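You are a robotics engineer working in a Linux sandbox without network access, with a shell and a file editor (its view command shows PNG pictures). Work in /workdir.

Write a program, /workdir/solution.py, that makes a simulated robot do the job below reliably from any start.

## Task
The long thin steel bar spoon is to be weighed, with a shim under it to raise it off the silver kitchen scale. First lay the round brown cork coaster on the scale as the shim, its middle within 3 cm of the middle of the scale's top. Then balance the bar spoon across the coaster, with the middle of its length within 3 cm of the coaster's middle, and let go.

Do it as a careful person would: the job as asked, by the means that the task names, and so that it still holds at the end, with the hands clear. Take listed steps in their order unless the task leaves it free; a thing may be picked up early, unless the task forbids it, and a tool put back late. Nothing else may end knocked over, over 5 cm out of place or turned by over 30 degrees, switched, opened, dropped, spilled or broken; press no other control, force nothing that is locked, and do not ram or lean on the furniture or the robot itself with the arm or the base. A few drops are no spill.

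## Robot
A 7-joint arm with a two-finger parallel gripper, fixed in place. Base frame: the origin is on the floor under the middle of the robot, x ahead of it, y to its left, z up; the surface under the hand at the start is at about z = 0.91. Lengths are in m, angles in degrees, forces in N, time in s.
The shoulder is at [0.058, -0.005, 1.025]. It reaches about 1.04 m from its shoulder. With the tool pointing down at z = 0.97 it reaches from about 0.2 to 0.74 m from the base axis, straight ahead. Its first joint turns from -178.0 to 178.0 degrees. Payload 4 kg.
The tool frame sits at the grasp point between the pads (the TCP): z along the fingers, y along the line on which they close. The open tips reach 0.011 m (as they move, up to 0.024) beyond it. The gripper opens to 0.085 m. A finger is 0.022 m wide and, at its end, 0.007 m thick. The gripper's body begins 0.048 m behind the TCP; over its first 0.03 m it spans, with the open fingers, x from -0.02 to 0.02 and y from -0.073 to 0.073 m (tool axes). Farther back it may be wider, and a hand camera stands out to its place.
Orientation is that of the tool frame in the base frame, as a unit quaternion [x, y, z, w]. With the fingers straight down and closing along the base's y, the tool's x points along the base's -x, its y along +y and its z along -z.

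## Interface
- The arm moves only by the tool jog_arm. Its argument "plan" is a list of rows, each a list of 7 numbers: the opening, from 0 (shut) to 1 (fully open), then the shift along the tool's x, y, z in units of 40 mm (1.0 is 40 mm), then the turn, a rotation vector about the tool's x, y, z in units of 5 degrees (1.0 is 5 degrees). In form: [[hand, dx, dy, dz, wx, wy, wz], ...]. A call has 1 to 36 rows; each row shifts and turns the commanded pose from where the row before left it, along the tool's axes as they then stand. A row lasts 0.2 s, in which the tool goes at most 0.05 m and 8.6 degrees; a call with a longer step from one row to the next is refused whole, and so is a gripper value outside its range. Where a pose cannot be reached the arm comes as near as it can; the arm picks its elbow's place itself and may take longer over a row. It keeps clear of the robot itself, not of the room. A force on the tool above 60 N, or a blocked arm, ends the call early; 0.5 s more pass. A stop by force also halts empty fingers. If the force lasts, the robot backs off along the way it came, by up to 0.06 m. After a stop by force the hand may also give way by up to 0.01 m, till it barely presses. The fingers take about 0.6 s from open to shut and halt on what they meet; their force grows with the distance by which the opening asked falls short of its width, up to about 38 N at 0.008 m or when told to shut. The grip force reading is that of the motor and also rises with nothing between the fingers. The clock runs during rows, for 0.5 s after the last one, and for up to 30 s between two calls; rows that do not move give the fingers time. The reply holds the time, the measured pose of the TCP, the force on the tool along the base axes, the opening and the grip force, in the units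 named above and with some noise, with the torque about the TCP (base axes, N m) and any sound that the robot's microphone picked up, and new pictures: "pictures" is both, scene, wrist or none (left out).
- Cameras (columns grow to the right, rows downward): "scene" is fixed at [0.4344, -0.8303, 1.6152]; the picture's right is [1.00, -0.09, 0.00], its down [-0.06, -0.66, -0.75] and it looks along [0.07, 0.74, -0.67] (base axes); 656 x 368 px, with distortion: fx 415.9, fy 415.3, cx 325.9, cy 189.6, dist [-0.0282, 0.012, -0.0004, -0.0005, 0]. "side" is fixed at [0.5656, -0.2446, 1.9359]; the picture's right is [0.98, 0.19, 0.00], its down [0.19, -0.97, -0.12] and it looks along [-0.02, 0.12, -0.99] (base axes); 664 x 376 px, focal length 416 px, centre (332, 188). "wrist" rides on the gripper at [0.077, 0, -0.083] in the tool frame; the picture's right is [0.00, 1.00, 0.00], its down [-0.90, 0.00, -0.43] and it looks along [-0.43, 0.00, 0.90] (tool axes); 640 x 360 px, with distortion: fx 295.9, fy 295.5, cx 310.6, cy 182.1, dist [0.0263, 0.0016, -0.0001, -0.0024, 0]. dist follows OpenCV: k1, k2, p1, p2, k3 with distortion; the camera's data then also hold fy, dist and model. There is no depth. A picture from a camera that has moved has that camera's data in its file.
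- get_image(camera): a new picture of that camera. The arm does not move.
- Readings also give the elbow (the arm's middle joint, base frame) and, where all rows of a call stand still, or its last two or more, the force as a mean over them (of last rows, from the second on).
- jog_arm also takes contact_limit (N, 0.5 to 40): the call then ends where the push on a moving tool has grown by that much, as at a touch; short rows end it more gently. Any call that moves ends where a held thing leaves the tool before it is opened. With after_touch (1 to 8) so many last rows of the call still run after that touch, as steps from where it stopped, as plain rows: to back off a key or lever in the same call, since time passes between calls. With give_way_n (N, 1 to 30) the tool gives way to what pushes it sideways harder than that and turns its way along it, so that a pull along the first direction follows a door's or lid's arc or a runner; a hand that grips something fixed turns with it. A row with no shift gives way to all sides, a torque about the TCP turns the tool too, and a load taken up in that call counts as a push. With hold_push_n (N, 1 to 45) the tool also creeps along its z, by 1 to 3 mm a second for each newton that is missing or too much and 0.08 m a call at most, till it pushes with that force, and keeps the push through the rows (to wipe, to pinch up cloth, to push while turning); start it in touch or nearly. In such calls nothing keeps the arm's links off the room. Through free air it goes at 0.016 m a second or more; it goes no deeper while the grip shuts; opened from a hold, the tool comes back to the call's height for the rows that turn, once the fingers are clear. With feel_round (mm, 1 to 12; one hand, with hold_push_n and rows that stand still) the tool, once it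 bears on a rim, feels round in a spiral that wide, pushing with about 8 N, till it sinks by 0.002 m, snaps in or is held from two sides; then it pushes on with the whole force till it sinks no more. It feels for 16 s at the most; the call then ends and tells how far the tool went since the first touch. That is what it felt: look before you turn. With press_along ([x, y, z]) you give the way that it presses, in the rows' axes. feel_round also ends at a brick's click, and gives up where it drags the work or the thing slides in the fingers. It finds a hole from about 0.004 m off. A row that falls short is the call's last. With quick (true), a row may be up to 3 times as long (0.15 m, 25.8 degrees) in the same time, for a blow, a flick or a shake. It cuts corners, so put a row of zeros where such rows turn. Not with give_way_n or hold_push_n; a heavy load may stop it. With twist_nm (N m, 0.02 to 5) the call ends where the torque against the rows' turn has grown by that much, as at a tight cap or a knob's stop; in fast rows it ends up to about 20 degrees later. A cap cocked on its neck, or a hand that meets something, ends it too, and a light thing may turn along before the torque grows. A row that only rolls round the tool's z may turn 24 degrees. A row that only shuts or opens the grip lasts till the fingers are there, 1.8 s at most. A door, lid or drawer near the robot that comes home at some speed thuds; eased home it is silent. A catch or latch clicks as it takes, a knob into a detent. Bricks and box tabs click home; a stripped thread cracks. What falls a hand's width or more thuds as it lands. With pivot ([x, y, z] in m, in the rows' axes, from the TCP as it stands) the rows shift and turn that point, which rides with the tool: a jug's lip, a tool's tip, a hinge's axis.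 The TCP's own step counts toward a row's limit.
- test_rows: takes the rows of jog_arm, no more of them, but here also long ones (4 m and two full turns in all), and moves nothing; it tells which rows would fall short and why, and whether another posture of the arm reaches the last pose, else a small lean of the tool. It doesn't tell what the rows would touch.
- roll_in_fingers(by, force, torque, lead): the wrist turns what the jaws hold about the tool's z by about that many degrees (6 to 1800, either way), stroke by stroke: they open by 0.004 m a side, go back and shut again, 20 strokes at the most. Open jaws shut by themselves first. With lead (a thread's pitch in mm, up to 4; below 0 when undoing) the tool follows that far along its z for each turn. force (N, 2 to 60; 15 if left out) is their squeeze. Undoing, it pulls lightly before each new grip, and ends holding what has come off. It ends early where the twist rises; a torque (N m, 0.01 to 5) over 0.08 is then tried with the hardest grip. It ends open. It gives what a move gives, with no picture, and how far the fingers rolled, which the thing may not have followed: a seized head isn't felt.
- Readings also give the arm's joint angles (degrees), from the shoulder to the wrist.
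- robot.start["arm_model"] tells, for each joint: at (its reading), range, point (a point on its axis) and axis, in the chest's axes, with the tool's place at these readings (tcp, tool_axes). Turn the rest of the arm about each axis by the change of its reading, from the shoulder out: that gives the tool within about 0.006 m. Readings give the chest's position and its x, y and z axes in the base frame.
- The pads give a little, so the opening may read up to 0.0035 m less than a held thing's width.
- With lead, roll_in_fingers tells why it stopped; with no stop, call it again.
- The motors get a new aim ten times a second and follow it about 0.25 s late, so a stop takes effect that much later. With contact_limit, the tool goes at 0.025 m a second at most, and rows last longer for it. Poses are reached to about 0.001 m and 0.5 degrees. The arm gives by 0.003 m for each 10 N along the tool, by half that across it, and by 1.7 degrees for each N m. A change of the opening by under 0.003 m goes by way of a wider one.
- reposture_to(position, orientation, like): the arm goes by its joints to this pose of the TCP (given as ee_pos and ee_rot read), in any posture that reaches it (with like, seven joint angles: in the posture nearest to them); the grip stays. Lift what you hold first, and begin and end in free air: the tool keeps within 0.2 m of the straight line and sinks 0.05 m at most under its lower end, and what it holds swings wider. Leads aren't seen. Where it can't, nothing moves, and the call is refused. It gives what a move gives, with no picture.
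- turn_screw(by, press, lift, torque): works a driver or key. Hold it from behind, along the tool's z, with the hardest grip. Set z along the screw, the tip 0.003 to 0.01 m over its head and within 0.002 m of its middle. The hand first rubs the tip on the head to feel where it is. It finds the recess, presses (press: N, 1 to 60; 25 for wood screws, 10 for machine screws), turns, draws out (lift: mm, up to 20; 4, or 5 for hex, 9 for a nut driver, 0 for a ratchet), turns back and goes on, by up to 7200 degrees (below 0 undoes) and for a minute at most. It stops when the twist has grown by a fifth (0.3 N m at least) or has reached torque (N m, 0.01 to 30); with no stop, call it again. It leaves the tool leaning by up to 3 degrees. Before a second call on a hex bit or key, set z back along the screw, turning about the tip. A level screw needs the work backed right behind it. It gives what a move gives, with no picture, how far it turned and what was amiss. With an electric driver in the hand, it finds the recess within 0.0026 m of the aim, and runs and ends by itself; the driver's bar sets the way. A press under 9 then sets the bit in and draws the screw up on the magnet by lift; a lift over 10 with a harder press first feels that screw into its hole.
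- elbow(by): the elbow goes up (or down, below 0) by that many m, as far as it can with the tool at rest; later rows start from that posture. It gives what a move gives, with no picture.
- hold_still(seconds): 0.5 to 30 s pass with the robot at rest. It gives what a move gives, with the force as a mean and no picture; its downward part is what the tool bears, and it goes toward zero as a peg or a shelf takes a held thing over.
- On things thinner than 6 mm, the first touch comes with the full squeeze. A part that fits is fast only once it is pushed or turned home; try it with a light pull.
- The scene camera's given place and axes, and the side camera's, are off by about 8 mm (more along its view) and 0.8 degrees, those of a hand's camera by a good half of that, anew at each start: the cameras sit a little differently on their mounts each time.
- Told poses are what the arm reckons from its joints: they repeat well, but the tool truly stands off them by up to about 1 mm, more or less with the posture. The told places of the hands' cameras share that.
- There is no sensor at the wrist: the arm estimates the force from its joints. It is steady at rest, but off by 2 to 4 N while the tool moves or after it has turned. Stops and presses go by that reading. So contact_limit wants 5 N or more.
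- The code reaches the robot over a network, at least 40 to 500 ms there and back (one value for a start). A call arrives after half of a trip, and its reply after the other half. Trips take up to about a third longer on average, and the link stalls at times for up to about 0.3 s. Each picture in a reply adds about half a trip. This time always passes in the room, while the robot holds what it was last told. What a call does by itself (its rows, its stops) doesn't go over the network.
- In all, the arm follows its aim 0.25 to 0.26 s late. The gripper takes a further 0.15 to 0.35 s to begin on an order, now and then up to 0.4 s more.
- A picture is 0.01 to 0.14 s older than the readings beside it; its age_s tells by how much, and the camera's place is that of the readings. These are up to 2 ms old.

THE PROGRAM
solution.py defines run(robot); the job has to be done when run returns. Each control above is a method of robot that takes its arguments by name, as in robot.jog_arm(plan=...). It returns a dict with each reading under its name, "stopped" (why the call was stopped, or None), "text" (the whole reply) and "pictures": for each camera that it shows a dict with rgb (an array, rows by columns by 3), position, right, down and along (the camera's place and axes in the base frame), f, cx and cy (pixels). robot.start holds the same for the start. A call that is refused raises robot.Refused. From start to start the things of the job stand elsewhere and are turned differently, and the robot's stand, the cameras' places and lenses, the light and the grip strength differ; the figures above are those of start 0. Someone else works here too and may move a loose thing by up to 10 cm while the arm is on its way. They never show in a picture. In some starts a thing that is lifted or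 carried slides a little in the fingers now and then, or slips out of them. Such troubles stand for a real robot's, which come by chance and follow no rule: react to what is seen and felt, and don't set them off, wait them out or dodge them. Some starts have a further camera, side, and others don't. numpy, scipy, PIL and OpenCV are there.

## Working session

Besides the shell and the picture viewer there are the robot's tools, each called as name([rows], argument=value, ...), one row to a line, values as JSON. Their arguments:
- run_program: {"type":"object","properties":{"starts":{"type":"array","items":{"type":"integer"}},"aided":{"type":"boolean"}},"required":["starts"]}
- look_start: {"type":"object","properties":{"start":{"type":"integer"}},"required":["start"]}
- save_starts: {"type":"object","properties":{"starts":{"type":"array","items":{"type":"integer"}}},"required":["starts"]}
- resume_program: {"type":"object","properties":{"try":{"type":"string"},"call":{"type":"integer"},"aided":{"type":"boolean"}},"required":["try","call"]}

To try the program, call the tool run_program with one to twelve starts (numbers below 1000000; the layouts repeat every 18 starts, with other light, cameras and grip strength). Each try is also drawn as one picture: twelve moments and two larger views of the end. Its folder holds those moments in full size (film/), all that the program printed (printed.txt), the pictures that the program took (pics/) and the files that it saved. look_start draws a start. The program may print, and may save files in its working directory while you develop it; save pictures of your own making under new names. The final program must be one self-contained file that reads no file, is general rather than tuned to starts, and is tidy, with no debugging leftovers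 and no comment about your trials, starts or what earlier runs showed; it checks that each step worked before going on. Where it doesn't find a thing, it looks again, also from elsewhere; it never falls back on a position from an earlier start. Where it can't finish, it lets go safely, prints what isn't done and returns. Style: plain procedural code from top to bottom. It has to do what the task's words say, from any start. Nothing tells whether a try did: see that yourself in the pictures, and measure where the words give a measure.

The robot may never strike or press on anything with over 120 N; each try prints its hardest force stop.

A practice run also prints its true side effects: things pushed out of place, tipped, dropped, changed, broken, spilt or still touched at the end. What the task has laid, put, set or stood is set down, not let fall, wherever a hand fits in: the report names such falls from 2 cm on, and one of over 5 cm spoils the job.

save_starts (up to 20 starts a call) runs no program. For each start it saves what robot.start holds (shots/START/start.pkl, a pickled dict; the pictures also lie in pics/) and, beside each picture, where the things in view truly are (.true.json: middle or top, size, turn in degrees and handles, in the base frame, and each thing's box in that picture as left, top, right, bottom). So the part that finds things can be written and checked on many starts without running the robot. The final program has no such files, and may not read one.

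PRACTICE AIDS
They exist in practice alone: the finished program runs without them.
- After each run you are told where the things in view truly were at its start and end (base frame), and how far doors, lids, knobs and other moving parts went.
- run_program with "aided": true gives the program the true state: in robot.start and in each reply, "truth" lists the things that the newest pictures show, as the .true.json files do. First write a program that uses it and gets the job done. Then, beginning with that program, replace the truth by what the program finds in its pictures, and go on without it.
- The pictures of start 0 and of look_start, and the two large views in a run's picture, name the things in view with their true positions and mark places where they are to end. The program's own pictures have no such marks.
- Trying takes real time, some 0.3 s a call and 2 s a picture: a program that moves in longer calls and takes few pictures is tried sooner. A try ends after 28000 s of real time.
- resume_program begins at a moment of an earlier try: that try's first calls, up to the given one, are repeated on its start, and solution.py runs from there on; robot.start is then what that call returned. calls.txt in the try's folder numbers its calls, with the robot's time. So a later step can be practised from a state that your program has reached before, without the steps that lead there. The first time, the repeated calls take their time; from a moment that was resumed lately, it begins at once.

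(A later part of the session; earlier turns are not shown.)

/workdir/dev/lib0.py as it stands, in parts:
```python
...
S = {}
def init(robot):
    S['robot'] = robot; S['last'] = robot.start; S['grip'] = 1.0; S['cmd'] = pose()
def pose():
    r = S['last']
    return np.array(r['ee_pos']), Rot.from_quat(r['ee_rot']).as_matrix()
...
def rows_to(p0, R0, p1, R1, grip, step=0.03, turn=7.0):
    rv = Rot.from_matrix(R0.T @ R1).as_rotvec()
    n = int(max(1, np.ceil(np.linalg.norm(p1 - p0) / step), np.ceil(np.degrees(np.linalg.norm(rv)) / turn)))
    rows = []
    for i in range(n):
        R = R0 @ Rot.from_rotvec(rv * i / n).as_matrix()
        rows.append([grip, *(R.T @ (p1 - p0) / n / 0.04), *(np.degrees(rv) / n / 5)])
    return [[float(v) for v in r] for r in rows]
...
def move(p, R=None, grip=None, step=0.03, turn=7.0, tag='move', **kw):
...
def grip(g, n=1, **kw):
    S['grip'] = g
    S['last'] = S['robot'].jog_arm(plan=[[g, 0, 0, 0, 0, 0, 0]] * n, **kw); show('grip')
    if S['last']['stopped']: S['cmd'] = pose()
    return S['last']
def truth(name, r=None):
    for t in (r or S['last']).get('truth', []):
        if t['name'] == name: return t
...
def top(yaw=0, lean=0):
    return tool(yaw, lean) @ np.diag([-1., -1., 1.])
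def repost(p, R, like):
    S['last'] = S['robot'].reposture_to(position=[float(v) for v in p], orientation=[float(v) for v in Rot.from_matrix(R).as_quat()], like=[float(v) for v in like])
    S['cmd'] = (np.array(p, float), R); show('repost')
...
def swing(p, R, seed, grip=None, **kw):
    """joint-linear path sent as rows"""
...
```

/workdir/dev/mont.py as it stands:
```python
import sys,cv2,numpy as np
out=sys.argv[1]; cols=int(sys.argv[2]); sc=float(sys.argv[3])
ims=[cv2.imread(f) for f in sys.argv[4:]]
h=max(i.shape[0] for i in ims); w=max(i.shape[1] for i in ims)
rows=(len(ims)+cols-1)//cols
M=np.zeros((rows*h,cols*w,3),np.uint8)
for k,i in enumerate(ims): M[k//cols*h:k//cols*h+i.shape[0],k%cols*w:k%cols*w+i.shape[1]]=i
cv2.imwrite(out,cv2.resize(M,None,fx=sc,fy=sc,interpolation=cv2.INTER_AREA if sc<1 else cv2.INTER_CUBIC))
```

```bash
cd /workdir; head -20 runs/009_start1/printed.txt | cut -c1-200; ls runs/009_start1/pics/*.png | xargs -n1 basename | tr '\n' ' '; W=$(ls runs/009_start1/pics/*wrist.png); set -- $W; python3 dev/mont.py dev/m.png 4 0.75 ${3} ${4} ${5} ${6} ${8} ${9} ${10} ${11} ${12} ${13} ${14} ${15}
```

```text
[-8.9181 15.1728 -2.6449 78.7718  0.6943 86.0704  6.321 ]
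repost: t=7.6 p=[ 0.4797 -0.0504  1.1   ] z=[ 0.004 -0.002 -1.   ] F=[-2.5, -1.0, 7.3] w=0.0851 gf=0.1 stop=None q=[-7.8, 14.9, -1.2, 79.1, 0.4, 85.8, 6.8]
move: t=9.4 p=[ 0.5564 -0.03    0.9602] z=[-0.004 -0.002 -1.   ] F=[-0.8, -2.1, 7.1] w=0.0851 gf=0.1 stop=None q=[-4.5, 29.7, -1.5, 82.9, 0.9, 67.7, 3.1]
[ 0.506 -0.03   0.913]
move: t=10.8 p=[ 0.5563 -0.03    0.924 ] z=[-0.004 -0.    -1.   ] F=[-2.6, -2.1, 9.1] w=0.0851 gf=0.0 stop=None q=[-4.5, 31.8, -1.5, 86.6, 0.9, 61.8, 3.0]
move: t=13.5 p=[ 0.4771 -0.0604  0.924 ] z=[-0.002 -0.    -1.   ] F=[-1.4, -1.4, 6.5] w=0.0851 gf=0.0 stop=None q=[-9.4, 22.9, -1.4, 101.8, 0.6, 55.3, 7.9]
{'name': 'coaster', 'centre': [0.441, -0.06, 0.913], 'size': [0.1, 0.1, 0.006], 'yaw': -178.0, 'tilt': 0, 'foot_top_z': [0.91, 0.916]}
move: t=14.4 p=[ 0.4814 -0.0599  0.9241] z=[-0.002 -0.    -1.   ] F=[-0.9, -1.8, 7.2] w=0.0851 gf=0.1 stop=None q=[-9.2, 23.4, -1.3, 100.9, 0.7, 55.8, 7.8]
move: t=15.7 p=[ 0.4816 -0.0597  1.0205] z=[ 0.  0. -1.] F=[-1.2, -0.6, 7.0] w=0.0851 gf=0.1 stop=None q=[-9.2, 17.5, -1.3, 90.2, 0.4, 72.2, 8.0]
[ 0.441 -0.06   0.913]
swing [-9.2 17.5 -1.3 90.2  0.4 72.2  8. ] [-77.1608  40.846    4.6936 129.6378 -59.9852  97.5028 -96.7465]
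swing: t=25.3 p=[ 0.3516 -0.1247  1.0337] z=[0.7633 0.646  0.0019] F=[-0.8, -3.2, -0.5] w=0.03 gf=0.0 stop=None q=[-69.4, 41.4, 15.3, 129.8, -60.2, 103.7, -93.4]
move: t=26.7 p=[ 0.3509 -0.1243  0.9128] z=[0.7645 0.6445 0.0075] F=[-2.0, -2.9, -2.1] w=0.03 gf=0.0 stop=None q=[-70.5, 62.7, 13.2, 126.3, -61.6, 96.9, -77.0]
move: t=28.5 p=[ 0.3974 -0.0858  0.9131] z=[0.7642 0.645  0.0025] F=[-1.9, -3.5, -1.3] w=0.03 gf=0.0 stop=None q=[-64.2, 62.8, 8.3, 130.7, -70.5, 92.9, -75.0]
{'name': 'coaster', 'centre': [0.441, -0.06, 0.913], 'size': [0.1, 0.1, 0.006], 'yaw': -178.0, 'tilt': 0, 'foot_top_z': [0.91, 0.916]}
grip: t=29.9 p=[ 0.3973 -0.0859  0.9133] z=[0.7645 0.6446 0.0038] F=[-1.5, -3.7, 0.2] w=0.0061 gf=33.6 stop=None q=[-64.2, 62.8, 8.3, 130.8, -70.6, 92.9, -75.0]
{'name': 'coaster', 'centre': [0.441, -0.06, 0.913], 'size': [0.1, 0.1, 0.006], 'yaw': -178.0, 'tilt': 1, 'foot_top_z': [0.91, 0.917]}
move: t=31.4 p=[ 0.3975 -0.0855  0.9441] z=[0.7654 0.6436 0.0006] F=[0.1, -4.6, -3.9] w=0.0061 gf=33.4 stop=None q=[-63.9, 57.2, 8.9, 132.6, -70.1, 94.0, -78.5]
{'name': 'coaster', 'centre': [0.441, -0.06, 0.944], 'size': [0.1, 0.1, 0.006], 'yaw': -178.0, 'tilt': 0, 'foot_top_z': [0.94, 0.947]}
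move: t=34.0 p=[ 0.4277 -0.0855  1.0336] z=[ 0.6277  0.5233 -0.5764] F=[1.4, -1.6, -2.2] w=0.0061 gf=32.8 stop=None q=[-40.9, 11.3, 16.8, 125.0, -62.3, 72.0, -136.1]
000_scene.png 000_side.png 000_wrist.png 003_wrist.png 005_scene.png 005_wrist.png 007_wrist.png 011_scene.png 011_wrist.png 012_scene.png 012_wrist.png 013_scene.png 013_wrist.png 014_scene.png 014_wrist.png 015_scene.png 015_wrist.png 016_scene.png 016_wrist.png 017_scene.png 017_wrist.png 018_scene.png 018_wrist.png 019_scene.png 019_wrist.png 020_scene.png 020_wrist.png 021_scene.png 021_wrist.png 
```

View /workdir/dev/m.png

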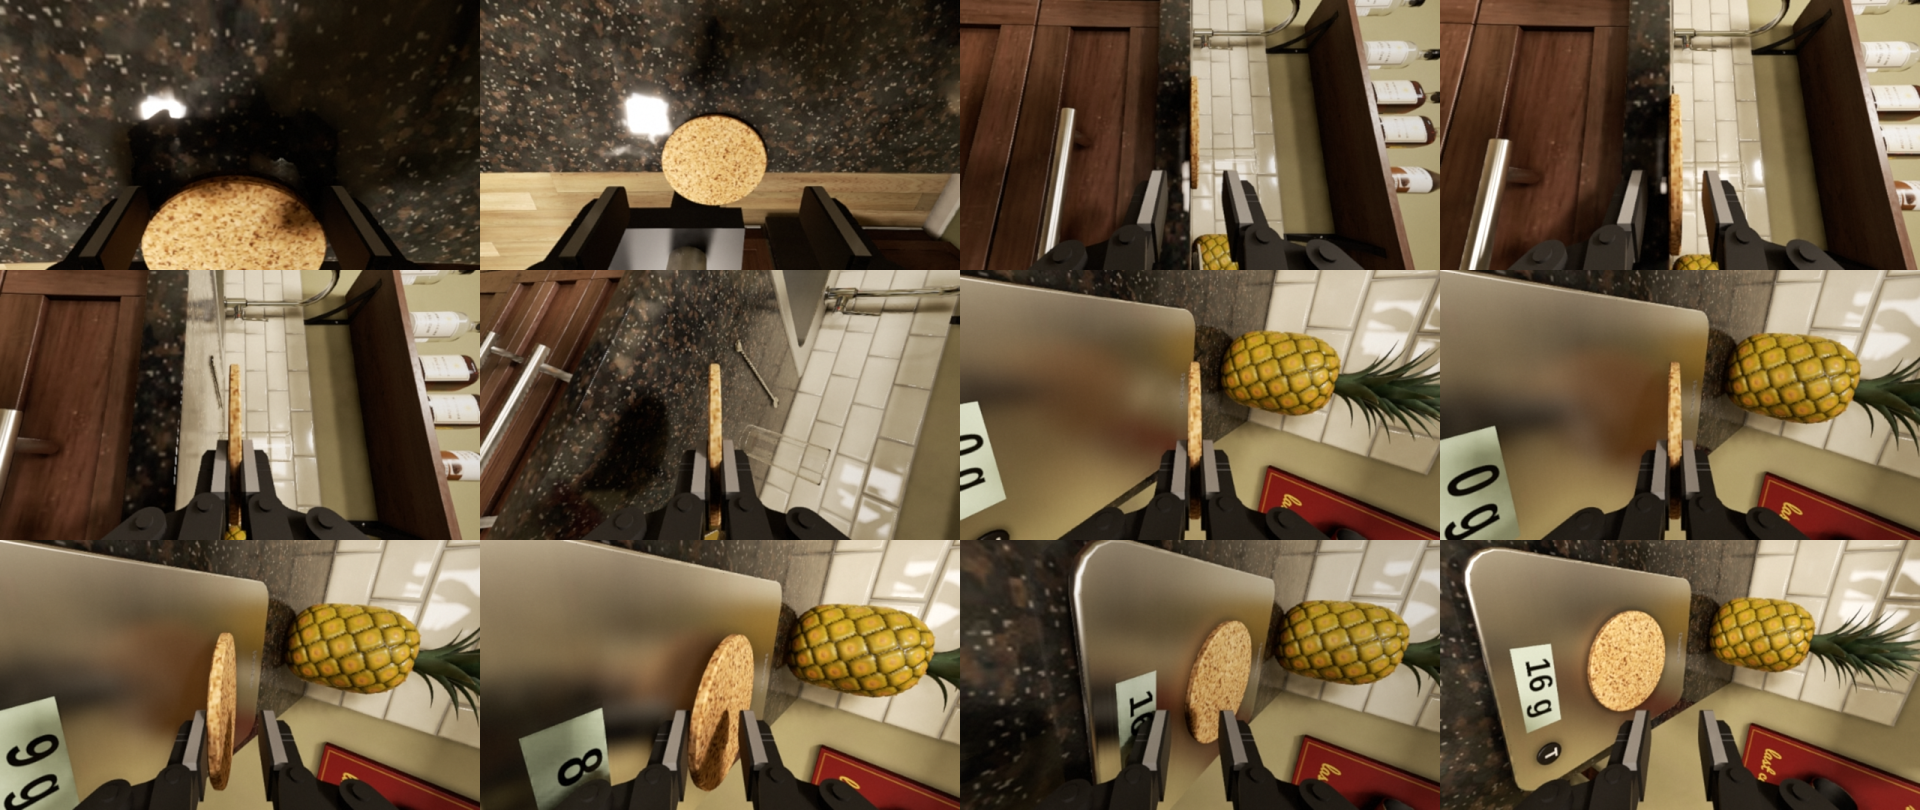

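```bash
cd /workdir; cat > dev/e5.py <<'E'
def run(robot):
    init(robot); S['grip'] = 0.3
    sp = np.array([0.734, 0.074, 0.914]); c = np.array([0.659,-0.305,0.931])
    move(S['cmd'][0]+[-0.05,0,0.08])
    R = top(0, 12)
    swing([0.6,0.074,1.1], top(0,35), [5,10,0,90,0,60,0], pictures='wrist')
    move([0.72,0.074,1.0], top(0,30), pictures='wrist'); print(truth('bar spoon'))
    sp = np.array(truth('bar spoon')['centre'])
    g = sp + [-0.005,0,0]; g[2] = 0.91; g = g - 0.024*R[:,2] + [0,0,0.011*np.sin(np.radians(12))]
    move(g+[0,0,0.008], R, step=0.02, pictures='wrist'); print(truth('bar spoon'))
    move(g+[0,0,-0.01], R, step=0.003, contact_limit=6)
    g[2] = pose()[0][2]+0.0008
    move(g, R)
    grip(0, pictures='wrist'); print(truth('bar spoon'))
    move(g+[0,0,0.04], R, step=0.01, pictures='wrist'); print(truth('bar spoon'))
    move(g+[-0.2,0,0.06], R, step=0.02, pictures='wrist'); print(truth('bar spoon'))
    Rz = Rot.from_euler('z',-70,degrees=True).as_matrix()
    R2 = Rz@R
    t = c + Rz@(g-sp); t[2] = g[2]+0.024
    move([0.53,-0.2,1.0], R, step=0.02)
    move(t+[0,0,0.04], R2, step=0.02, turn=5, pictures='wrist'); print(truth('bar spoon'))
    move(t+[0,0,-0.01], R2, step=0.003, contact_limit=5, pictures='wrist'); print(truth('bar spoon'), t)
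    p = pose()[0]; move(p+[0,0,0.0005], R2)
    grip(0.2, pictures='wrist'); print(truth('bar spoon'))
    move(p+[0,0,0.1], R2, step=0.01, pictures='wrist'); print(truth('bar spoon'))
    print(robot.hold_still(seconds=5)['text'][:20])
    move(p+[0,0,0.16], Rz@top(0,25), step=0.02, pictures='both'); print(truth('bar spoon'))
E
cat dev/lib0.py dev/e5.py > solution.py
```

```text
(no output)
```

resume_program(try="runs/009_start1", call=19, aided=true)

```text
start 1: the program ran to its end; ended at 95 s after 18 calls; force stops 0; side effects: none; picture: runs/010_start1/film.png
truly, at the start (base frame, m): coaster middle [0.506, -0.03, 0.913], turned 177.0 degrees; kitchen scale middle [0.657, -0.305, 0.919], turned -86.0 degrees; bar spoon middle [0.734, 0.074, 0.914], turned 0.0 degrees; tall glass middle [0.767, -0.04, 0.985], turned -90.0 degrees; kitchen scale tare button middle [0.575, -0.366, 0.929], slid to -0.0 (shut 0.0, open 0.002)
truly, at the end (base frame, m): coaster middle [0.66, -0.304, 0.931], turned 151.0 degrees; kitchen scale middle [0.657, -0.305, 0.919], turned -86.0 degrees; bar spoon middle [0.661, -0.305, 0.936], turned -71.0 degrees; kitchen scale tare button middle [0.575, -0.366, 0.929], slid to -0.0 (shut 0.0, open 0.002); pineapple middle [0.9, -0.28, 1.045], turned -90.0 degrees; tall glass middle [0.767, -0.04, 0.985], turned -90.0 degrees
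truly, parts that move: kitchen scale tare button slides from 0 (shut) to 2 (open) mm: -0 at the start, -0 to -0 on the way, -0 at the end; top back bar drawer slides from 0 (shut) to 475 (open) mm: 0 at the start, 0 to 0 on the way, 0 at the end; second back bar drawer slides from 0 (shut) to 475 (open) mm: 0 at the start, 0 to 0 on the way, 0 at the end; tap lever turns from 0 (shut) to 40 (open) degrees: 0 at the start, 0 to 0 on the way, 0 at the end
top_z': [0.95, 0.958], 'handles': [[0.69, 0.074, 0.953]]}
move: t=72.5 p=[0.5239 0.0732 0.9973] z=[ 0.2068  0.0022 -0.9784] F=[-0.6, 1.4, -1.7] w=0.0042 gf=31.1 stop=None q=[-2.5, 17.5, -16.6, 97.1, 9.1, 54.7, -17.3]
{'name': 'bar spoon', 'centre': [0.533, 0.073, 0.975], 'size': [0.29, 0.024, 0.007], 'yaw': 0.0, 'tilt': 0, 'foot_top_z': [0.971, 0.979], 'handles': [[0.49, 0.073, 0.974]]}
move: t=76.0 p=[ 0.5309 -0.2014  1.0003] z=[ 0.2048  0.0042 -0.9788] F=[-0.1, 0.7, -2.5] w=0.0042 gf=30.9 stop=None q=[-35.8, 23.3, -13.3, 87.7, 0.3, 58.8, 23.9]
move: t=79.3 p=[ 0.6569 -0.2966  1.0007] z=[ 0.0708 -0.1904 -0.9792] F=[-1.3, 0.8, -1.0] w=0.0042 gf=31.1 stop=None q=[-19.0, 47.0, 10.0, 44.5, 1.0, 80.5, -44.7]
{'name': 'bar spoon', 'centre': [0.66, -0.305, 0.978], 'size': [0.29, 0.024, 0.007], 'yaw': -70.0, 'tilt': 0, 'foot_top_z': [0.974, 0.983], 'handles': [[0.645, -0.264, 0.978]]}
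move: t=83.3 p=[ 0.657  -0.297   0.9596] z=[ 0.0708 -0.1904 -0.9792] F=[0.6, -0.1, -0.3] w=0.0042 gf=31.1 stop=stopped in row 17: the force on the tool changed b q=[-18.7, 47.7, 10.0, 50.7, 0.9, 73.7, -45.1]
{'name': 'bar spoon', 'centre': [0.661, -0.305, 0.937], 'size': [0.29, 0.024, 0.007], 'yaw': -70.0, 'tilt': 0, 'foot_top_z': [0.933, 0.942], 'handles': [[0.646, -0.264, 0.937]]} [ 0.6556 -0.2956  0.9604]
move: t=84.1 p=[ 0.657  -0.2969  0.9597] z=[ 0.0669 -0.1996 -0.9776] F=[1.0, -0.3, -1.4] w=0.0042 gf=31.4 stop=None q=[-18.3, 47.7, 10.2, 50.8, 1.3, 73.6, -45.4]
grip: t=85.3 p=[ 0.6571 -0.2968  0.9598] z=[ 0.0669 -0.1996 -0.9776] F=[0.8, -0.3, -0.9] w=0.0167 gf=0.0 stop=None q=[-18.4, 47.7, 10.2, 50.8, 1.3, 73.6, -45.4]
{'name': 'bar spoon', 'centre': [0.661, -0.305, 0.936], 'size': [0.29, 0.024, 0.007], 'yaw': -71.0, 'tilt': 4, 'foot_top_z': [0.93, 0.942], 'handles': [[0.647, -0.264, 0.936]]}
move: t=87.9 p=[ 0.6567 -0.297   1.0598] z=[ 0.0669 -0.1996 -0.9776] F=[1.7, -0.7, -1.4] w=0.0167 gf=0.1 stop=None q=[-19.5, 47.9, 10.6, 32.0, 0.7, 92.0, -43.7]
{'name': 'bar spoon', 'centre': [0.661, -0.305, 0.936], 'size': [0.29, 0.024, 0.007], 'yaw': -71.0, 'tilt': 4, 'foot_top_z': [0.93, 0.942], 'handles': [[0.647, -0.264, 0.936]]}
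time_s: 93.5
ee_pos:
move: t=94.6 p=[ 0.6573 -0.2967  1.1191] z=[ 0.1443 -0.4007 -0.9048] F=[1.0, -0.5, -1.0] w=0.0167 gf=0.0 stop=None q=[-12.0, 39.6, 15.3, 41.6, 8.7, 82.5, -47.2]
{'name': 'bar spoon', 'centre': [0.661, -0.305, 0.936], 'size': [0.29, 0.024, 0.007], 'yaw': -71.0, 'tilt': 4, 'foot_top_z': [0.93, 0.942], 'handles': [[0.647, -0.264, 0.936]]}
```

```bash
cd /workdir; head -15 runs/010_start1/printed.txt | cut -c1-200; W=$(ls runs/010_start1/pics/*wrist.png); set -- $W; echo $#; n=$#; python3 dev/mont.py dev/m.png 3 1 ${@:$((n-10)):1} ${@:$((n-9)):1} ${@:$((n-8)):1} ${@:$((n-6)):1} ${@:$((n-2)):1} ${@:$((n)):1}
```

```text
move: t=48.0 p=[ 0.5231 -0.3116  1.121 ] z=[ 0.8057  0.1382 -0.5759] F=[-1.3, -1.2, -2.9] w=0.0258 gf=0.0 stop=None q=[-41.5, 17.9, 23.3, 97.0, -67.8, 66.2, -167.2]
swing [ -41.5   17.9   23.3   97.   -67.8   66.2 -167.2] [ 12.1065   9.2474   0.9518  96.7144   9.7583  39.9725 -16.7739]
swing: t=61.0 p=[0.5983 0.074  1.1005] z=[ 0.5759  0.0006 -0.8175] F=[-2.0, 0.6, 9.0] w=0.0258 gf=0.1 stop=None q=[0.1, 9.5, -13.3, 96.7, 14.4, 40.3, -20.6]
move: t=62.8 p=[0.7192 0.0739 1.001 ] z=[ 0.5019  0.0005 -0.8649] F=[-1.9, 0.5, 8.2] w=0.0258 gf=0.1 stop=None q=[0.5, 31.9, -12.8, 80.3, 18.1, 39.8, -20.5]
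{'name': 'bar spoon', 'centre': [0.734, 0.074, 0.914], 'size': [0.29, 0.024, 0.007], 'yaw': 0.0, 'tilt': 0, 'foot_top_z': [0.91, 0.917], 'handles': [[0.691, 0.074, 0.913]]}
move: t=64.0 p=[0.7242 0.0738 0.9463] z=[ 0.2167  0.0002 -0.9762] F=[-0.4, -1.1, 9.1] w=0.0258 gf=0.1 stop=None q=[0.6, 45.8, -14.5, 58.5, 13.8, 64.7, -14.1]
{'name': 'bar spoon', 'centre': [0.734, 0.074, 0.914], 'size': [0.29, 0.024, 0.007], 'yaw': 0.0, 'tilt': 0, 'foot_top_z': [0.91, 0.917], 'handles': [[0.691, 0.074, 0.913]]}
move: t=66.0 p=[0.7234 0.0743 0.9356] z=[ 0.2148  0.0002 -0.9767] F=[-0.4, -0.5, 0.4] w=0.0258 gf=0.0 stop=stopped in row 7: the force on the tool changed by q=[0.6, 46.2, -14.3, 59.7, 13.8, 63.2, -14
move: t=66.8 p=[0.7245 0.0738 0.9364] z=[ 0.2068  0.0022 -0.9784] F=[-0.5, -0.1, -0.8] w=0.0258 gf=0.1 stop=None q=[0.5, 46.7, -14.4, 58.5, 13.6, 64.3, -14.0]
grip: t=68.2 p=[0.7244 0.0737 0.9363] z=[ 0.2068  0.0022 -0.9784] F=[-0.8, -0.6, -0.8] w=0.0042 gf=31.1 stop=None q=[0.5, 46.7, -14.4, 58.6, 13.6, 64.3, -14.0]
{'name': 'bar spoon', 'centre': [0.734, 0.074, 0.914], 'size': [0.29, 0.024, 0.007], 'yaw': 0.0, 'tilt': 1, 'foot_top_z': [0.91, 0.918], 'handles': [[0.69, 0.074, 0.913]]}
move: t=69.8 p=[0.7242 0.0737 0.9768] z=[ 0.2068  0.0022 -0.9784] F=[0.7, 0.7, -0.5] w=0.0042 gf=31.4 stop=None q=[0.8, 45.3, -14.5, 53.8, 12.9, 70.4, -13.0]
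{'name': 'bar spoon', 'centre': [0.734, 0.074, 0.954], 'size': [0.29, 0.024, 0.007], 'yaw': 0.0, 'tilt': 0, 'foot_top_z': [0.95, 0.958], 'handles': [[0.69, 0.074, 0.953]]}
move: t=72.5 p=[0.5239 0.0732 0.9973] z=[ 0.2068  0.0022 -0.9784] F=[-0.6, 1.4, -1.7] w=0.0042 gf=31.1 stop=None q=[-2.5, 17.5, -16.6, 97.1, 9.1, 54.7, -17.3]
{'name': 'bar spoon', 'centre': [0.533, 0.073, 0.975], 'size': [0.29, 0.024, 0.007], 'yaw': 0.0, 'tilt': 0, 'foot_top_z': [0.971, 0.979], 'handles': [[0.49, 0.073, 0.974]]}
13
```

View /workdir/dev/m.png

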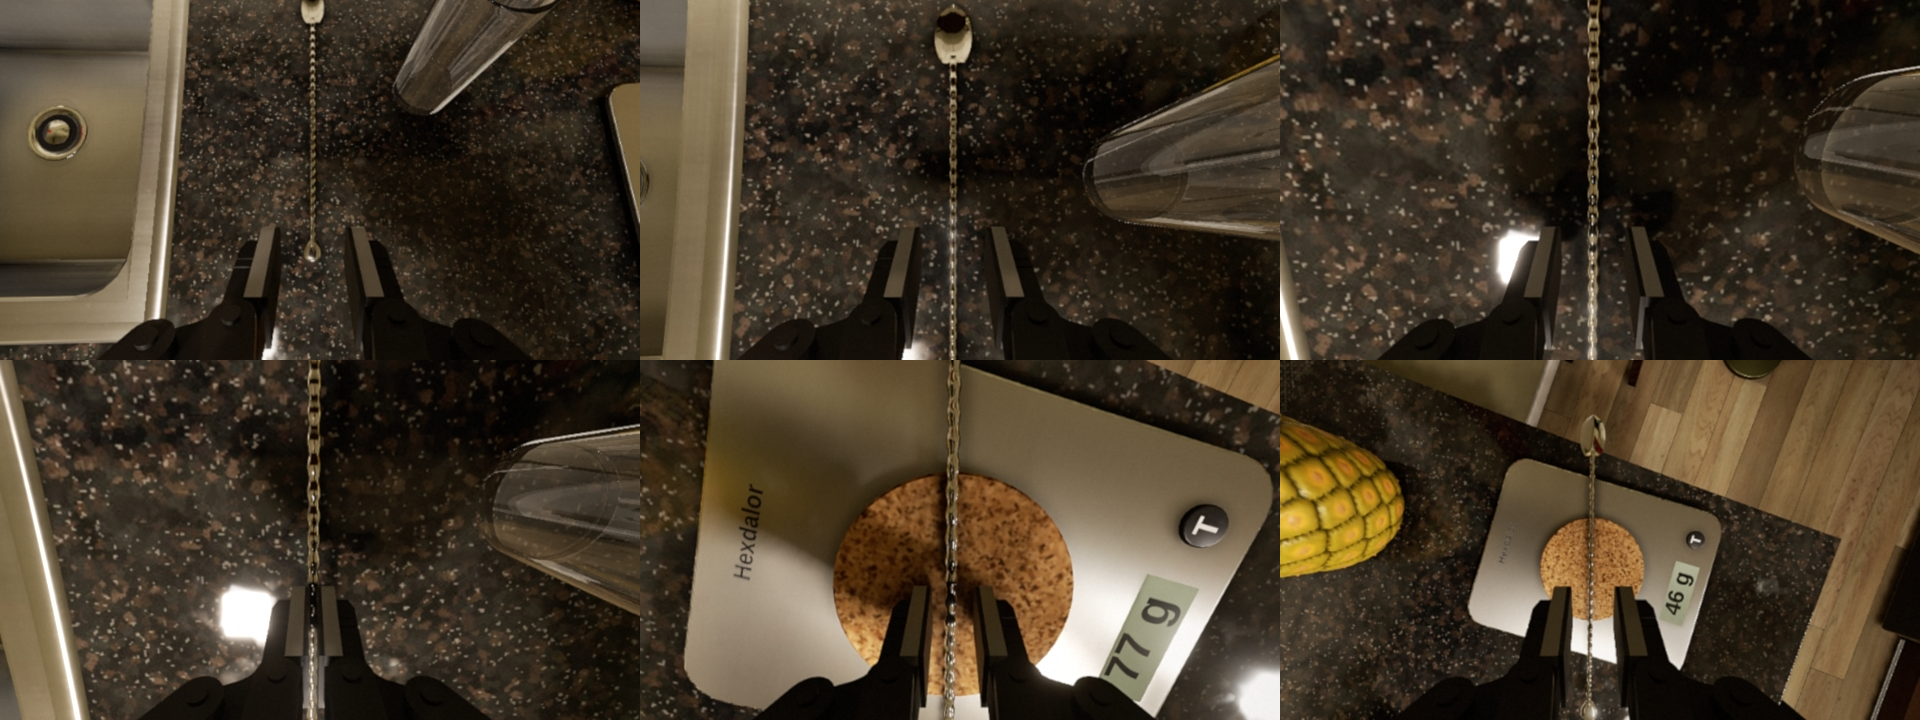

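```bash
cd /workdir; cat > dev/e6.py <<'E'
def run(robot):
    init(robot)
    show = lambda t: None
    globals()['show'] = show
    views = [([0.44,-0.28,1.19], top(-25,22)), ([0.48,-0.09,1.19], top(0,22)), ([0.47,0.10,1.19], top(20,22)),
             ([0.58,0.12,1.15], top(0,45)), ([0.58,-0.10,1.15], top(0,45)), ([0.57,-0.31,1.15], top(-10,45))]
    repost(np.array([0.42,-0.12,1.2]), top(0,10), [-18, 0, 0, 85, 0, 85, 15])
    print(S['last']['joint angles'])
    shots = []
    for p, R in views:
        rows = rows_to(*S['cmd'], np.array(p), R, 1.0, 0.045, 8) + [[1.0,0,0,0,0,0,0]]
        r = robot.jog_arm(plan=rows, pictures='wrist'); S['cmd'] = (np.array(p), R)
        if r['stopped'] or np.linalg.norm(np.array(r['ee_pos'])-p) > 0.003: print(r['text'])
        shots.append(r)
    pickle.dump(dict(shots=shots, truth=robot.start['truth']), open('shots.pkl', 'wb'))
E
cat dev/lib0.py dev/e6.py > solution.py
```

```text
(no output)
```

run_program(starts=[0,1,2,3,4,5,6,7,8,9,10,11], aided=true)

```text
start 0: the program ran to its end; ended at 22 s after 7 calls; force stops 0; side effects: none; picture: runs/011_start0/film.png
truly, at the start (base frame, m): coaster middle [0.481, -0.051, 0.913], turned -88.0 degrees; kitchen scale middle [0.555, -0.36, 0.919], turned 101.0 degrees; bar spoon middle [0.73, 0.097, 0.914], turned 0.0 degrees; kitchen scale tare button middle [0.628, -0.289, 0.929], slid to -0.0 (shut 0.0, open 0.002)
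truly, at the end (base frame, m): coaster middle [0.481, -0.051, 0.913], turned -88.0 degrees; kitchen scale middle [0.555, -0.36, 0.919], turned 101.0 degrees; bar spoon middle [0.73, 0.097, 0.914], turned 0.0 degrees; kitchen scale tare button middle [0.628, -0.289, 0.929], slid to -0.0 (shut 0.0, open 0.002); pineapple middle [0.85, -0.33, 1.045], turned -90.0 degrees; tall glass middle [0.77, -0.003, 0.985], turned -90.0 degrees
truly, parts that move: kitchen scale tare button slides from 0 (shut) to 2 (open) mm: -0 at the start, -0 to -0 on the way, -0 at the end; tap spout turns from 0 (shut) to 60 (open) degrees: 0 at the start, 0 to 0 on the way, 0 at the end
[-22.8, 2.9, -1.1, 76.1, -3.8, 91.8, 21.2]

start 1: the program ran to its end; ended at 18 s after 7 calls; force stops 0; side effects: none; picture: runs/011_start1/film.png
truly, at the start (base frame, m): coaster middle [0.506, -0.03, 0.913], turned 177.0 degrees; kitchen scale middle [0.657, -0.305, 0.919], turned -86.0 degrees; bar spoon middle [0.734, 0.074, 0.914], turned 0.0 degrees; tall glass middle [0.767, -0.04, 0.985], turned -90.0 degrees; kitchen scale tare button middle [0.575, -0.366, 0.929], slid to -0.0 (shut 0.0, open 0.002)
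truly, at the end (base frame, m): coaster middle [0.506, -0.03, 0.913], turned 177.0 degrees; kitchen scale middle [0.657, -0.305, 0.919], turned -86.0 degrees; bar spoon middle [0.734, 0.074, 0.914], turned 0.0 degrees; kitchen scale tare button middle [0.575, -0.366, 0.929], slid to -0.0 (shut 0.0, open 0.002); pineapple middle [0.9, -0.28, 1.045], turned -90.0 degrees; tall glass middle [0.767, -0.04, 0.985], turned -90.0 degrees
truly, parts that move: kitchen scale tare button slides from 0 (shut) to 2 (open) mm: -0 at the start, -0 to -0 on the way, -0 at the end
[-15.9, 2.5, 6.2, 76.6, -4.1, 91.6, 21.8]

start 2: the program ran to its end; ended at 21 s after 7 calls; force stops 0; side effects: none; picture: runs/011_start2/film.png
truly, at the start (base frame, m): coaster middle [0.626, -0.099, 0.913], turned 76.0 degrees; kitchen scale middle [0.545, -0.301, 0.919], turned -65.0 degrees; bar spoon middle [0.494, 0.092, 0.914], turned 0.0 degrees
truly, at the end (base frame, m): coaster middle [0.626, -0.099, 0.913], turned 76.0 degrees; kitchen scale middle [0.545, -0.301, 0.919], turned -65.0 degrees; bar spoon middle [0.494, 0.092, 0.914], turned 0.0 degrees; kitchen scale tare button middle [0.491, -0.388, 0.929], slid to -0.0 (shut 0.0, open 0.002); pineapple middle [0.85, -0.33, 1.045], turned -90.0 degrees; top back bar drawer middle [0.625, -0.193, 0.787], slid to 0.0 (shut 0.0, open 0.475); tall glass middle [0.77, -0.005, 0.985], turned -90.0 degrees
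truly, parts that move: kitchen scale tare button slides from 0 (shut) to 2 (open) mm: -0 at the start, -0 to -0 on the way, -0 at the end; top back bar drawer slides from 0 (shut) to 475 (open) mm: 0 at the start, 0 to 0 on the way, 0 at the end; tap spout turns from 0 (shut) to 60 (open) degrees: 0 at the start, 0 to 0 on the way, 0 at the end
[-15.1, 2.5, 6.8, 76.6, -3.7, 91.5, 21.6]

start 3: the program ran to its end; ended at 22 s after 7 calls; force stops 0; side effects: none; picture: runs/011_start3/film.png
truly, at the start (base frame, m): coaster middle [0.657, -0.016, 0.913], turned -72.0 degrees; kitchen scale middle [0.592, -0.338, 0.919], turned 61.0 degrees; bar spoon middle [0.789, 0.075, 0.914], turned 0.0 degrees
truly, at the end (base frame, m): coaster middle [0.657, -0.016, 0.913], turned -72.0 degrees; kitchen scale middle [0.592, -0.338, 0.919], turned 61.0 degrees; bar spoon middle [0.789, 0.075, 0.914], turned 0.0 degrees; kitchen scale tare button middle [0.694, -0.332, 0.929], slid to -0.0 (shut 0.0, open 0.002); tall glass middle [0.82, -0.149, 0.985], turned -90.0 degrees; pineapple middle [0.9, -0.33, 1.045], turned -90.0 degrees; top back bar drawer middle [0.675, -0.193, 0.787], slid to 0.0 (shut 0.0, open 0.475)
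truly, parts that move: kitchen scale tare button slides from 0 (shut) to 2 (open) mm: -0 at the start, -0 to -0 on the way, -0 at the end; tap spout turns from 0 (shut) to 60 (open) degrees: 0 at the start, 0 to 0 on the way, 0 at the end; top back bar drawer slides from 0 (shut) to 475 (open) mm: 0 at the start, 0 to 0 on the way, 0 at the end
[-19.2, 2.8, 2.8, 76.3, -4.1, 91.7, 21.3]

start 4: the program ran to its end; ended at 21 s after 7 calls; force stops 0; side effects: none; picture: runs/011_start4/film.png
truly, at the start (base frame, m): coaster middle [0.499, -0.136, 0.913], turned -156.0 degrees; kitchen scale middle [0.467, -0.377, 0.919], turned -95.0 degrees; bar spoon middle [0.533, 0.085, 0.914], turned 0.0 degrees; kitchen scale tare button middle [0.376, -0.424, 0.929], slid to -0.0 (shut 0.0, open 0.002)
truly, at the end (base frame, m): coaster middle [0.499, -0.136, 0.913], turned -156.0 degrees; kitchen scale middle [0.467, -0.377, 0.919], turned -95.0 degrees; bar spoon middle [0.533, 0.085, 0.914], turned 0.0 degrees; tall glass middle [0.692, -0.14, 0.985], turned -90.0 degrees; kitchen scale tare button middle [0.376, -0.424, 0.929], slid to -0.0 (shut 0.0, open 0.002); pineapple middle [0.85, -0.38, 1.045], turned -90.0 degrees
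truly, parts that move: kitchen scale tare button slides from 0 (shut) to 2 (open) mm: -0 at the start, -0 to -0 on the way, -0 at the end; tap spout turns from 0 (shut) to 60 (open) degrees: 0 at the start, 0 to 0 on the way, 0 at the end; tap lever turns from 0 (shut) to 40 (open) degrees: 0 at the start, 0 to 0 on the way, 0 at the end
[-21.0, 2.8, 0.8, 76.1, -3.8, 91.9, 21.5]

start 5: the program ran to its end; ended at 23 s after 7 calls; force stops 0; side effects: none; picture: runs/011_start5/film.png
truly, at the start (base frame, m): coaster middle [0.649, -0.13, 0.913], turned 167.0 degrees; kitchen scale middle [0.574, -0.314, 0.919], turned 92.0 degrees; bar spoon middle [0.695, 0.031, 0.914], turned 0.0 degrees; kitchen scale tare button middle [0.658, -0.257, 0.929], slid to -0.0 (shut 0.0, open 0.002)
truly, at the end (base frame, m): coaster middle [0.649, -0.13, 0.913], turned 167.0 degrees; kitchen scale middle [0.574, -0.314, 0.919], turned 92.0 degrees; bar spoon middle [0.695, 0.031, 0.914], turned 0.0 degrees; kitchen scale tare button middle [0.658, -0.257, 0.929], slid to -0.0 (shut 0.0, open 0.002); tall glass middle [0.82, -0.181, 0.985], turned -90.0 degrees; pineapple middle [0.9, -0.38, 1.045], turned -90.0 degrees
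truly, parts that move: kitchen scale tare button slides from 0 (shut) to 2 (open) mm: -0 at the start, -0 to -0 on the way, -0 at the end; tap spout turns from 0 (shut) to 60 (open) degrees: 0 at the start, 0 to 0 on the way, 0 at the end
[-7.9, 2.6, 14.9, 76.6, -4.6, 91.9, 22.2]

start 6: the program ran to its end; ended at 21 s after 7 calls; force stops 0; side effects: none; picture: runs/011_start6/film.png
truly, at the start (base frame, m): coaster middle [0.404, -0.098, 0.913], turned 119.0 degrees; kitchen scale middle [0.485, -0.356, 0.919], turned 17.0 degrees; bar spoon middle [0.743, 0.033, 0.914], turned 0.0 degrees; tall glass middle [0.792, -0.09, 0.985], turned -90.0 degrees; top back bar drawer middle [0.575, -0.193, 0.787], slid to 0.0 (shut 0.0, open 0.475)
truly, at the end (base frame, m): coaster middle [0.404, -0.098, 0.913], turned 119.0 degrees; kitchen scale middle [0.485, -0.356, 0.919], turned 17.0 degrees; bar spoon middle [0.743, 0.033, 0.914], turned 0.0 degrees; kitchen scale tare button middle [0.563, -0.422, 0.929], slid to -0.0 (shut 0.0, open 0.002); pineapple middle [0.8, -0.33, 1.045], turned -90.0 degrees; tall glass middle [0.792, -0.09, 0.985], turned -90.0 degrees; top back bar drawer middle [0.575, -0.193, 0.787], slid to 0.0 (shut 0.0, open 0.475)
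truly, parts that move: top back bar drawer slides from 0 (shut) to 475 (open) mm: 0 at the start, 0 to 0 on the way, 0 at the end; kitchen scale tare button slides from 0 (shut) to 2 (open) mm: -0 at the start, -0 to -0 on the way, -0 at the end; tap spout turns from 0 (shut) to 60 (open) degrees: 0 at the start, 0 to 0 on the way, 0 at the end; tap lever turns from 0 (shut) to 40 (open) degrees: 0 at the start, 0 to 0 on the way, 0 at the end
[-11.5, 2.7, 11.0, 76.4, -4.5, 92.0, 21.7]

start 7: the program ran to its end; ended at 22 s after 7 calls; force stops 0; side effects: none; picture: runs/011_start7/film.png
truly, at the start (base frame, m): coaster middle [0.619, -0.246, 0.913], turned -1.0 degrees; kitchen scale middle [0.455, -0.347, 0.919], turned 9.0 degrees; bar spoon middle [0.511, -0.095, 0.914], turned 0.0 degrees; kitchen scale tare button middle [0.523, -0.423, 0.929], slid to -0.0 (shut 0.0, open 0.002)
truly, at the end (base frame, m): coaster middle [0.619, -0.246, 0.913], turned -1.0 degrees; kitchen scale middle [0.455, -0.347, 0.919], turned 9.0 degrees; bar spoon middle [0.511, -0.095, 0.914], turned 0.0 degrees; kitchen scale tare button middle [0.523, -0.423, 0.929], slid to -0.0 (shut 0.0, open 0.002); tall glass middle [0.77, -0.223, 0.985], turned -90.0 degrees; pineapple middle [0.85, -0.33, 1.045], turned -90.0 degrees; top back bar drawer middle [0.625, -0.193, 0.787], slid to 0.0 (shut 0.0, open 0.475)
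truly, parts that move: kitchen scale tare button slides from 0 (shut) to 2 (open) mm: -0 at the start, -0 to -0 on the way, -0 at the end; top back bar drawer slides from 0 (shut) to 475 (open) mm: 0 at the start, 0 to 0 on the way, 0 at the end; tap spout turns from 0 (shut) to 60 (open) degrees: 0 at the start, 0 to 0 on the way, 0 at the end
[-19.6, 2.7, 2.3, 76.5, -3.8, 91.5, 21.3]

start 8: the program ran to its end; ended at 20 s after 7 calls; force stops 0; side effects: none; picture: runs/011_start8/film.png
truly, at the start (base frame, m): coaster middle [0.553, -0.134, 0.913], turned -159.0 degrees; kitchen scale middle [0.608, -0.332, 0.919], turned -98.0 degrees; bar spoon middle [0.763, -0.036, 0.914], turned 0.0 degrees; kitchen scale tare button middle [0.515, -0.374, 0.929], slid to -0.0 (shut 0.0, open 0.002)
truly, at the end (base frame, m): coaster middle [0.553, -0.134, 0.913], turned -159.0 degrees; kitchen scale middle [0.608, -0.332, 0.919], turned -98.0 degrees; bar spoon middle [0.763, -0.036, 0.914], turned 0.0 degrees; kitchen scale tare button middle [0.515, -0.374, 0.929], slid to -0.0 (shut 0.0, open 0.002); tall glass middle [0.77, -0.178, 0.985], turned -90.0 degrees; pineapple middle [0.85, -0.33, 1.045], turned -90.0 degrees
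truly, parts that move: kitchen scale tare button slides from 0 (shut) to 2 (open) mm: -0 at the start, -0 to -0 on the way, -0 at the end
[-20.9, 2.8, 0.9, 76.3, -3.8, 91.7, 21.2]

start 9: the program ran to its end; ended at 23 s after 7 calls; force stops 0; side effects: none; picture: runs/011_start9/film.png
truly, at the start (base frame, m): coaster middle [0.85, 0.068, 0.913], turned -180.0 degrees; kitchen scale middle [0.55, -0.374, 0.919], turned -46.0 degrees; bar spoon middle [0.715, -0.033, 0.914], turned 0.0 degrees; top back bar drawer middle [0.625, -0.193, 0.787], slid to 0.0 (shut 0.0, open 0.475); kitchen scale tare button middle [0.527, -0.473, 0.929], slid to -0.0 (shut 0.0, open 0.002); tall glass middle [0.81, -0.09, 0.985], turned -90.0 degrees
truly, at the end (base frame, m): coaster middle [0.85, 0.068, 0.913], turned -180.0 degrees; kitchen scale middle [0.55, -0.374, 0.919], turned -46.0 degrees; bar spoon middle [0.715, -0.033, 0.914], turned 0.0 degrees; kitchen scale tare button middle [0.527, -0.473, 0.929], slid to -0.0 (shut 0.0, open 0.002); pineapple middle [0.85, -0.33, 1.045], turned -90.0 degrees; tall glass middle [0.81, -0.09, 0.985], turned -90.0 degrees
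truly, parts that move: top back bar drawer slides from 0 (shut) to 475 (open) mm: 0 at the start, 0 to 0 on the way, 0 at the end; kitchen scale tare button slides from 0 (shut) to 2 (open) mm: -0 at the start, -0 to -0 on the way, -0 at the end; tap spout turns from 0 (shut) to 60 (open) degrees: 0 at the start, 0 to 0 on the way, 0 at the end
[-8.9, 2.5, 13.6, 76.6, -4.3, 91.8, 21.9]

start 10: the program ran to its end; ended at 19 s after 7 calls; force stops 0; side effects: none; picture: runs/011_start10/film.png
truly, at the start (base frame, m): coaster middle [0.579, -0.033, 0.913], turned -117.0 degrees; kitchen scale middle [0.55, -0.276, 0.919], turned -157.0 degrees; bar spoon middle [0.645, 0.065, 0.914], turned 0.0 degrees; kitchen scale tare button middle [0.465, -0.219, 0.929], slid to -0.0 (shut 0.0, open 0.002); tall glass middle [0.731, -0.09, 0.985], turned -90.0 degrees
truly, at the end (base frame, m): coaster middle [0.579, -0.033, 0.913], turned -117.0 degrees; kitchen scale middle [0.55, -0.276, 0.919], turned -157.0 degrees; bar spoon middle [0.645, 0.065, 0.914], turned 0.0 degrees; kitchen scale tare button middle [0.465, -0.219, 0.929], slid to -0.0 (shut 0.0, open 0.002); pineapple middle [0.85, -0.33, 1.045], turned -90.0 degrees; tall glass middle [0.731, -0.09, 0.985], turned -90.0 degrees
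truly, parts that move: kitchen scale tare button slides from 0 (shut) to 2 (open) mm: -0 at the start, -0 to -0 on the way, -0 at the end; tap spout turns from 0 (shut) to 60 (open) degrees: 0 at the start, 0 to 0 on the way, 0 at the end
[-16.3, 2.8, 5.7, 76.3, -3.9, 91.9, 21.7]

start 11: the program ran to its end; ended at 22 s after 7 calls; force stops 0; side effects: none; picture: runs/011_start11/film.png
truly, at the start (base frame, m): coaster middle [0.484, -0.058, 0.913], turned -18.0 degrees; kitchen scale middle [0.476, -0.342, 0.919], turned 49.0 degrees; bar spoon middle [0.602, 0.096, 0.914], turned 0.0 degrees; tall glass middle [0.679, -0.09, 0.985], turned -90.0 degrees
truly, at the end (base frame, m): coaster middle [0.484, -0.058, 0.913], turned -18.0 degrees; kitchen scale middle [0.476, -0.342, 0.919], turned 49.0 degrees; bar spoon middle [0.602, 0.096, 0.914], turned 0.0 degrees; kitchen scale tare button middle [0.577, -0.357, 0.929], slid to -0.0 (shut 0.0, open 0.002); tall glass middle [0.679, -0.09, 0.985], turned -90.0 degrees; pineapple middle [0.85, -0.33, 1.045], turned -90.0 degrees; top back bar drawer middle [0.625, -0.193, 0.787], slid to 0.0 (shut 0.0, open 0.475)
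truly, parts that move: kitchen scale tare button slides from 0 (shut) to 2 (open) mm: -0 at the start, -0 to -0 on the way, -0 at the end; top back bar drawer slides from 0 (shut) to 475 (open) mm: 0 at the start, 0 to 0 on the way, 0 at the end; tap spout turns from 0 (shut) to 60 (open) degrees: 0 at the start, 0 to 0 on the way, 0 at the end
[-12.3, 2.6, 9.9, 76.5, -4.1, 91.8, 21.8]
```

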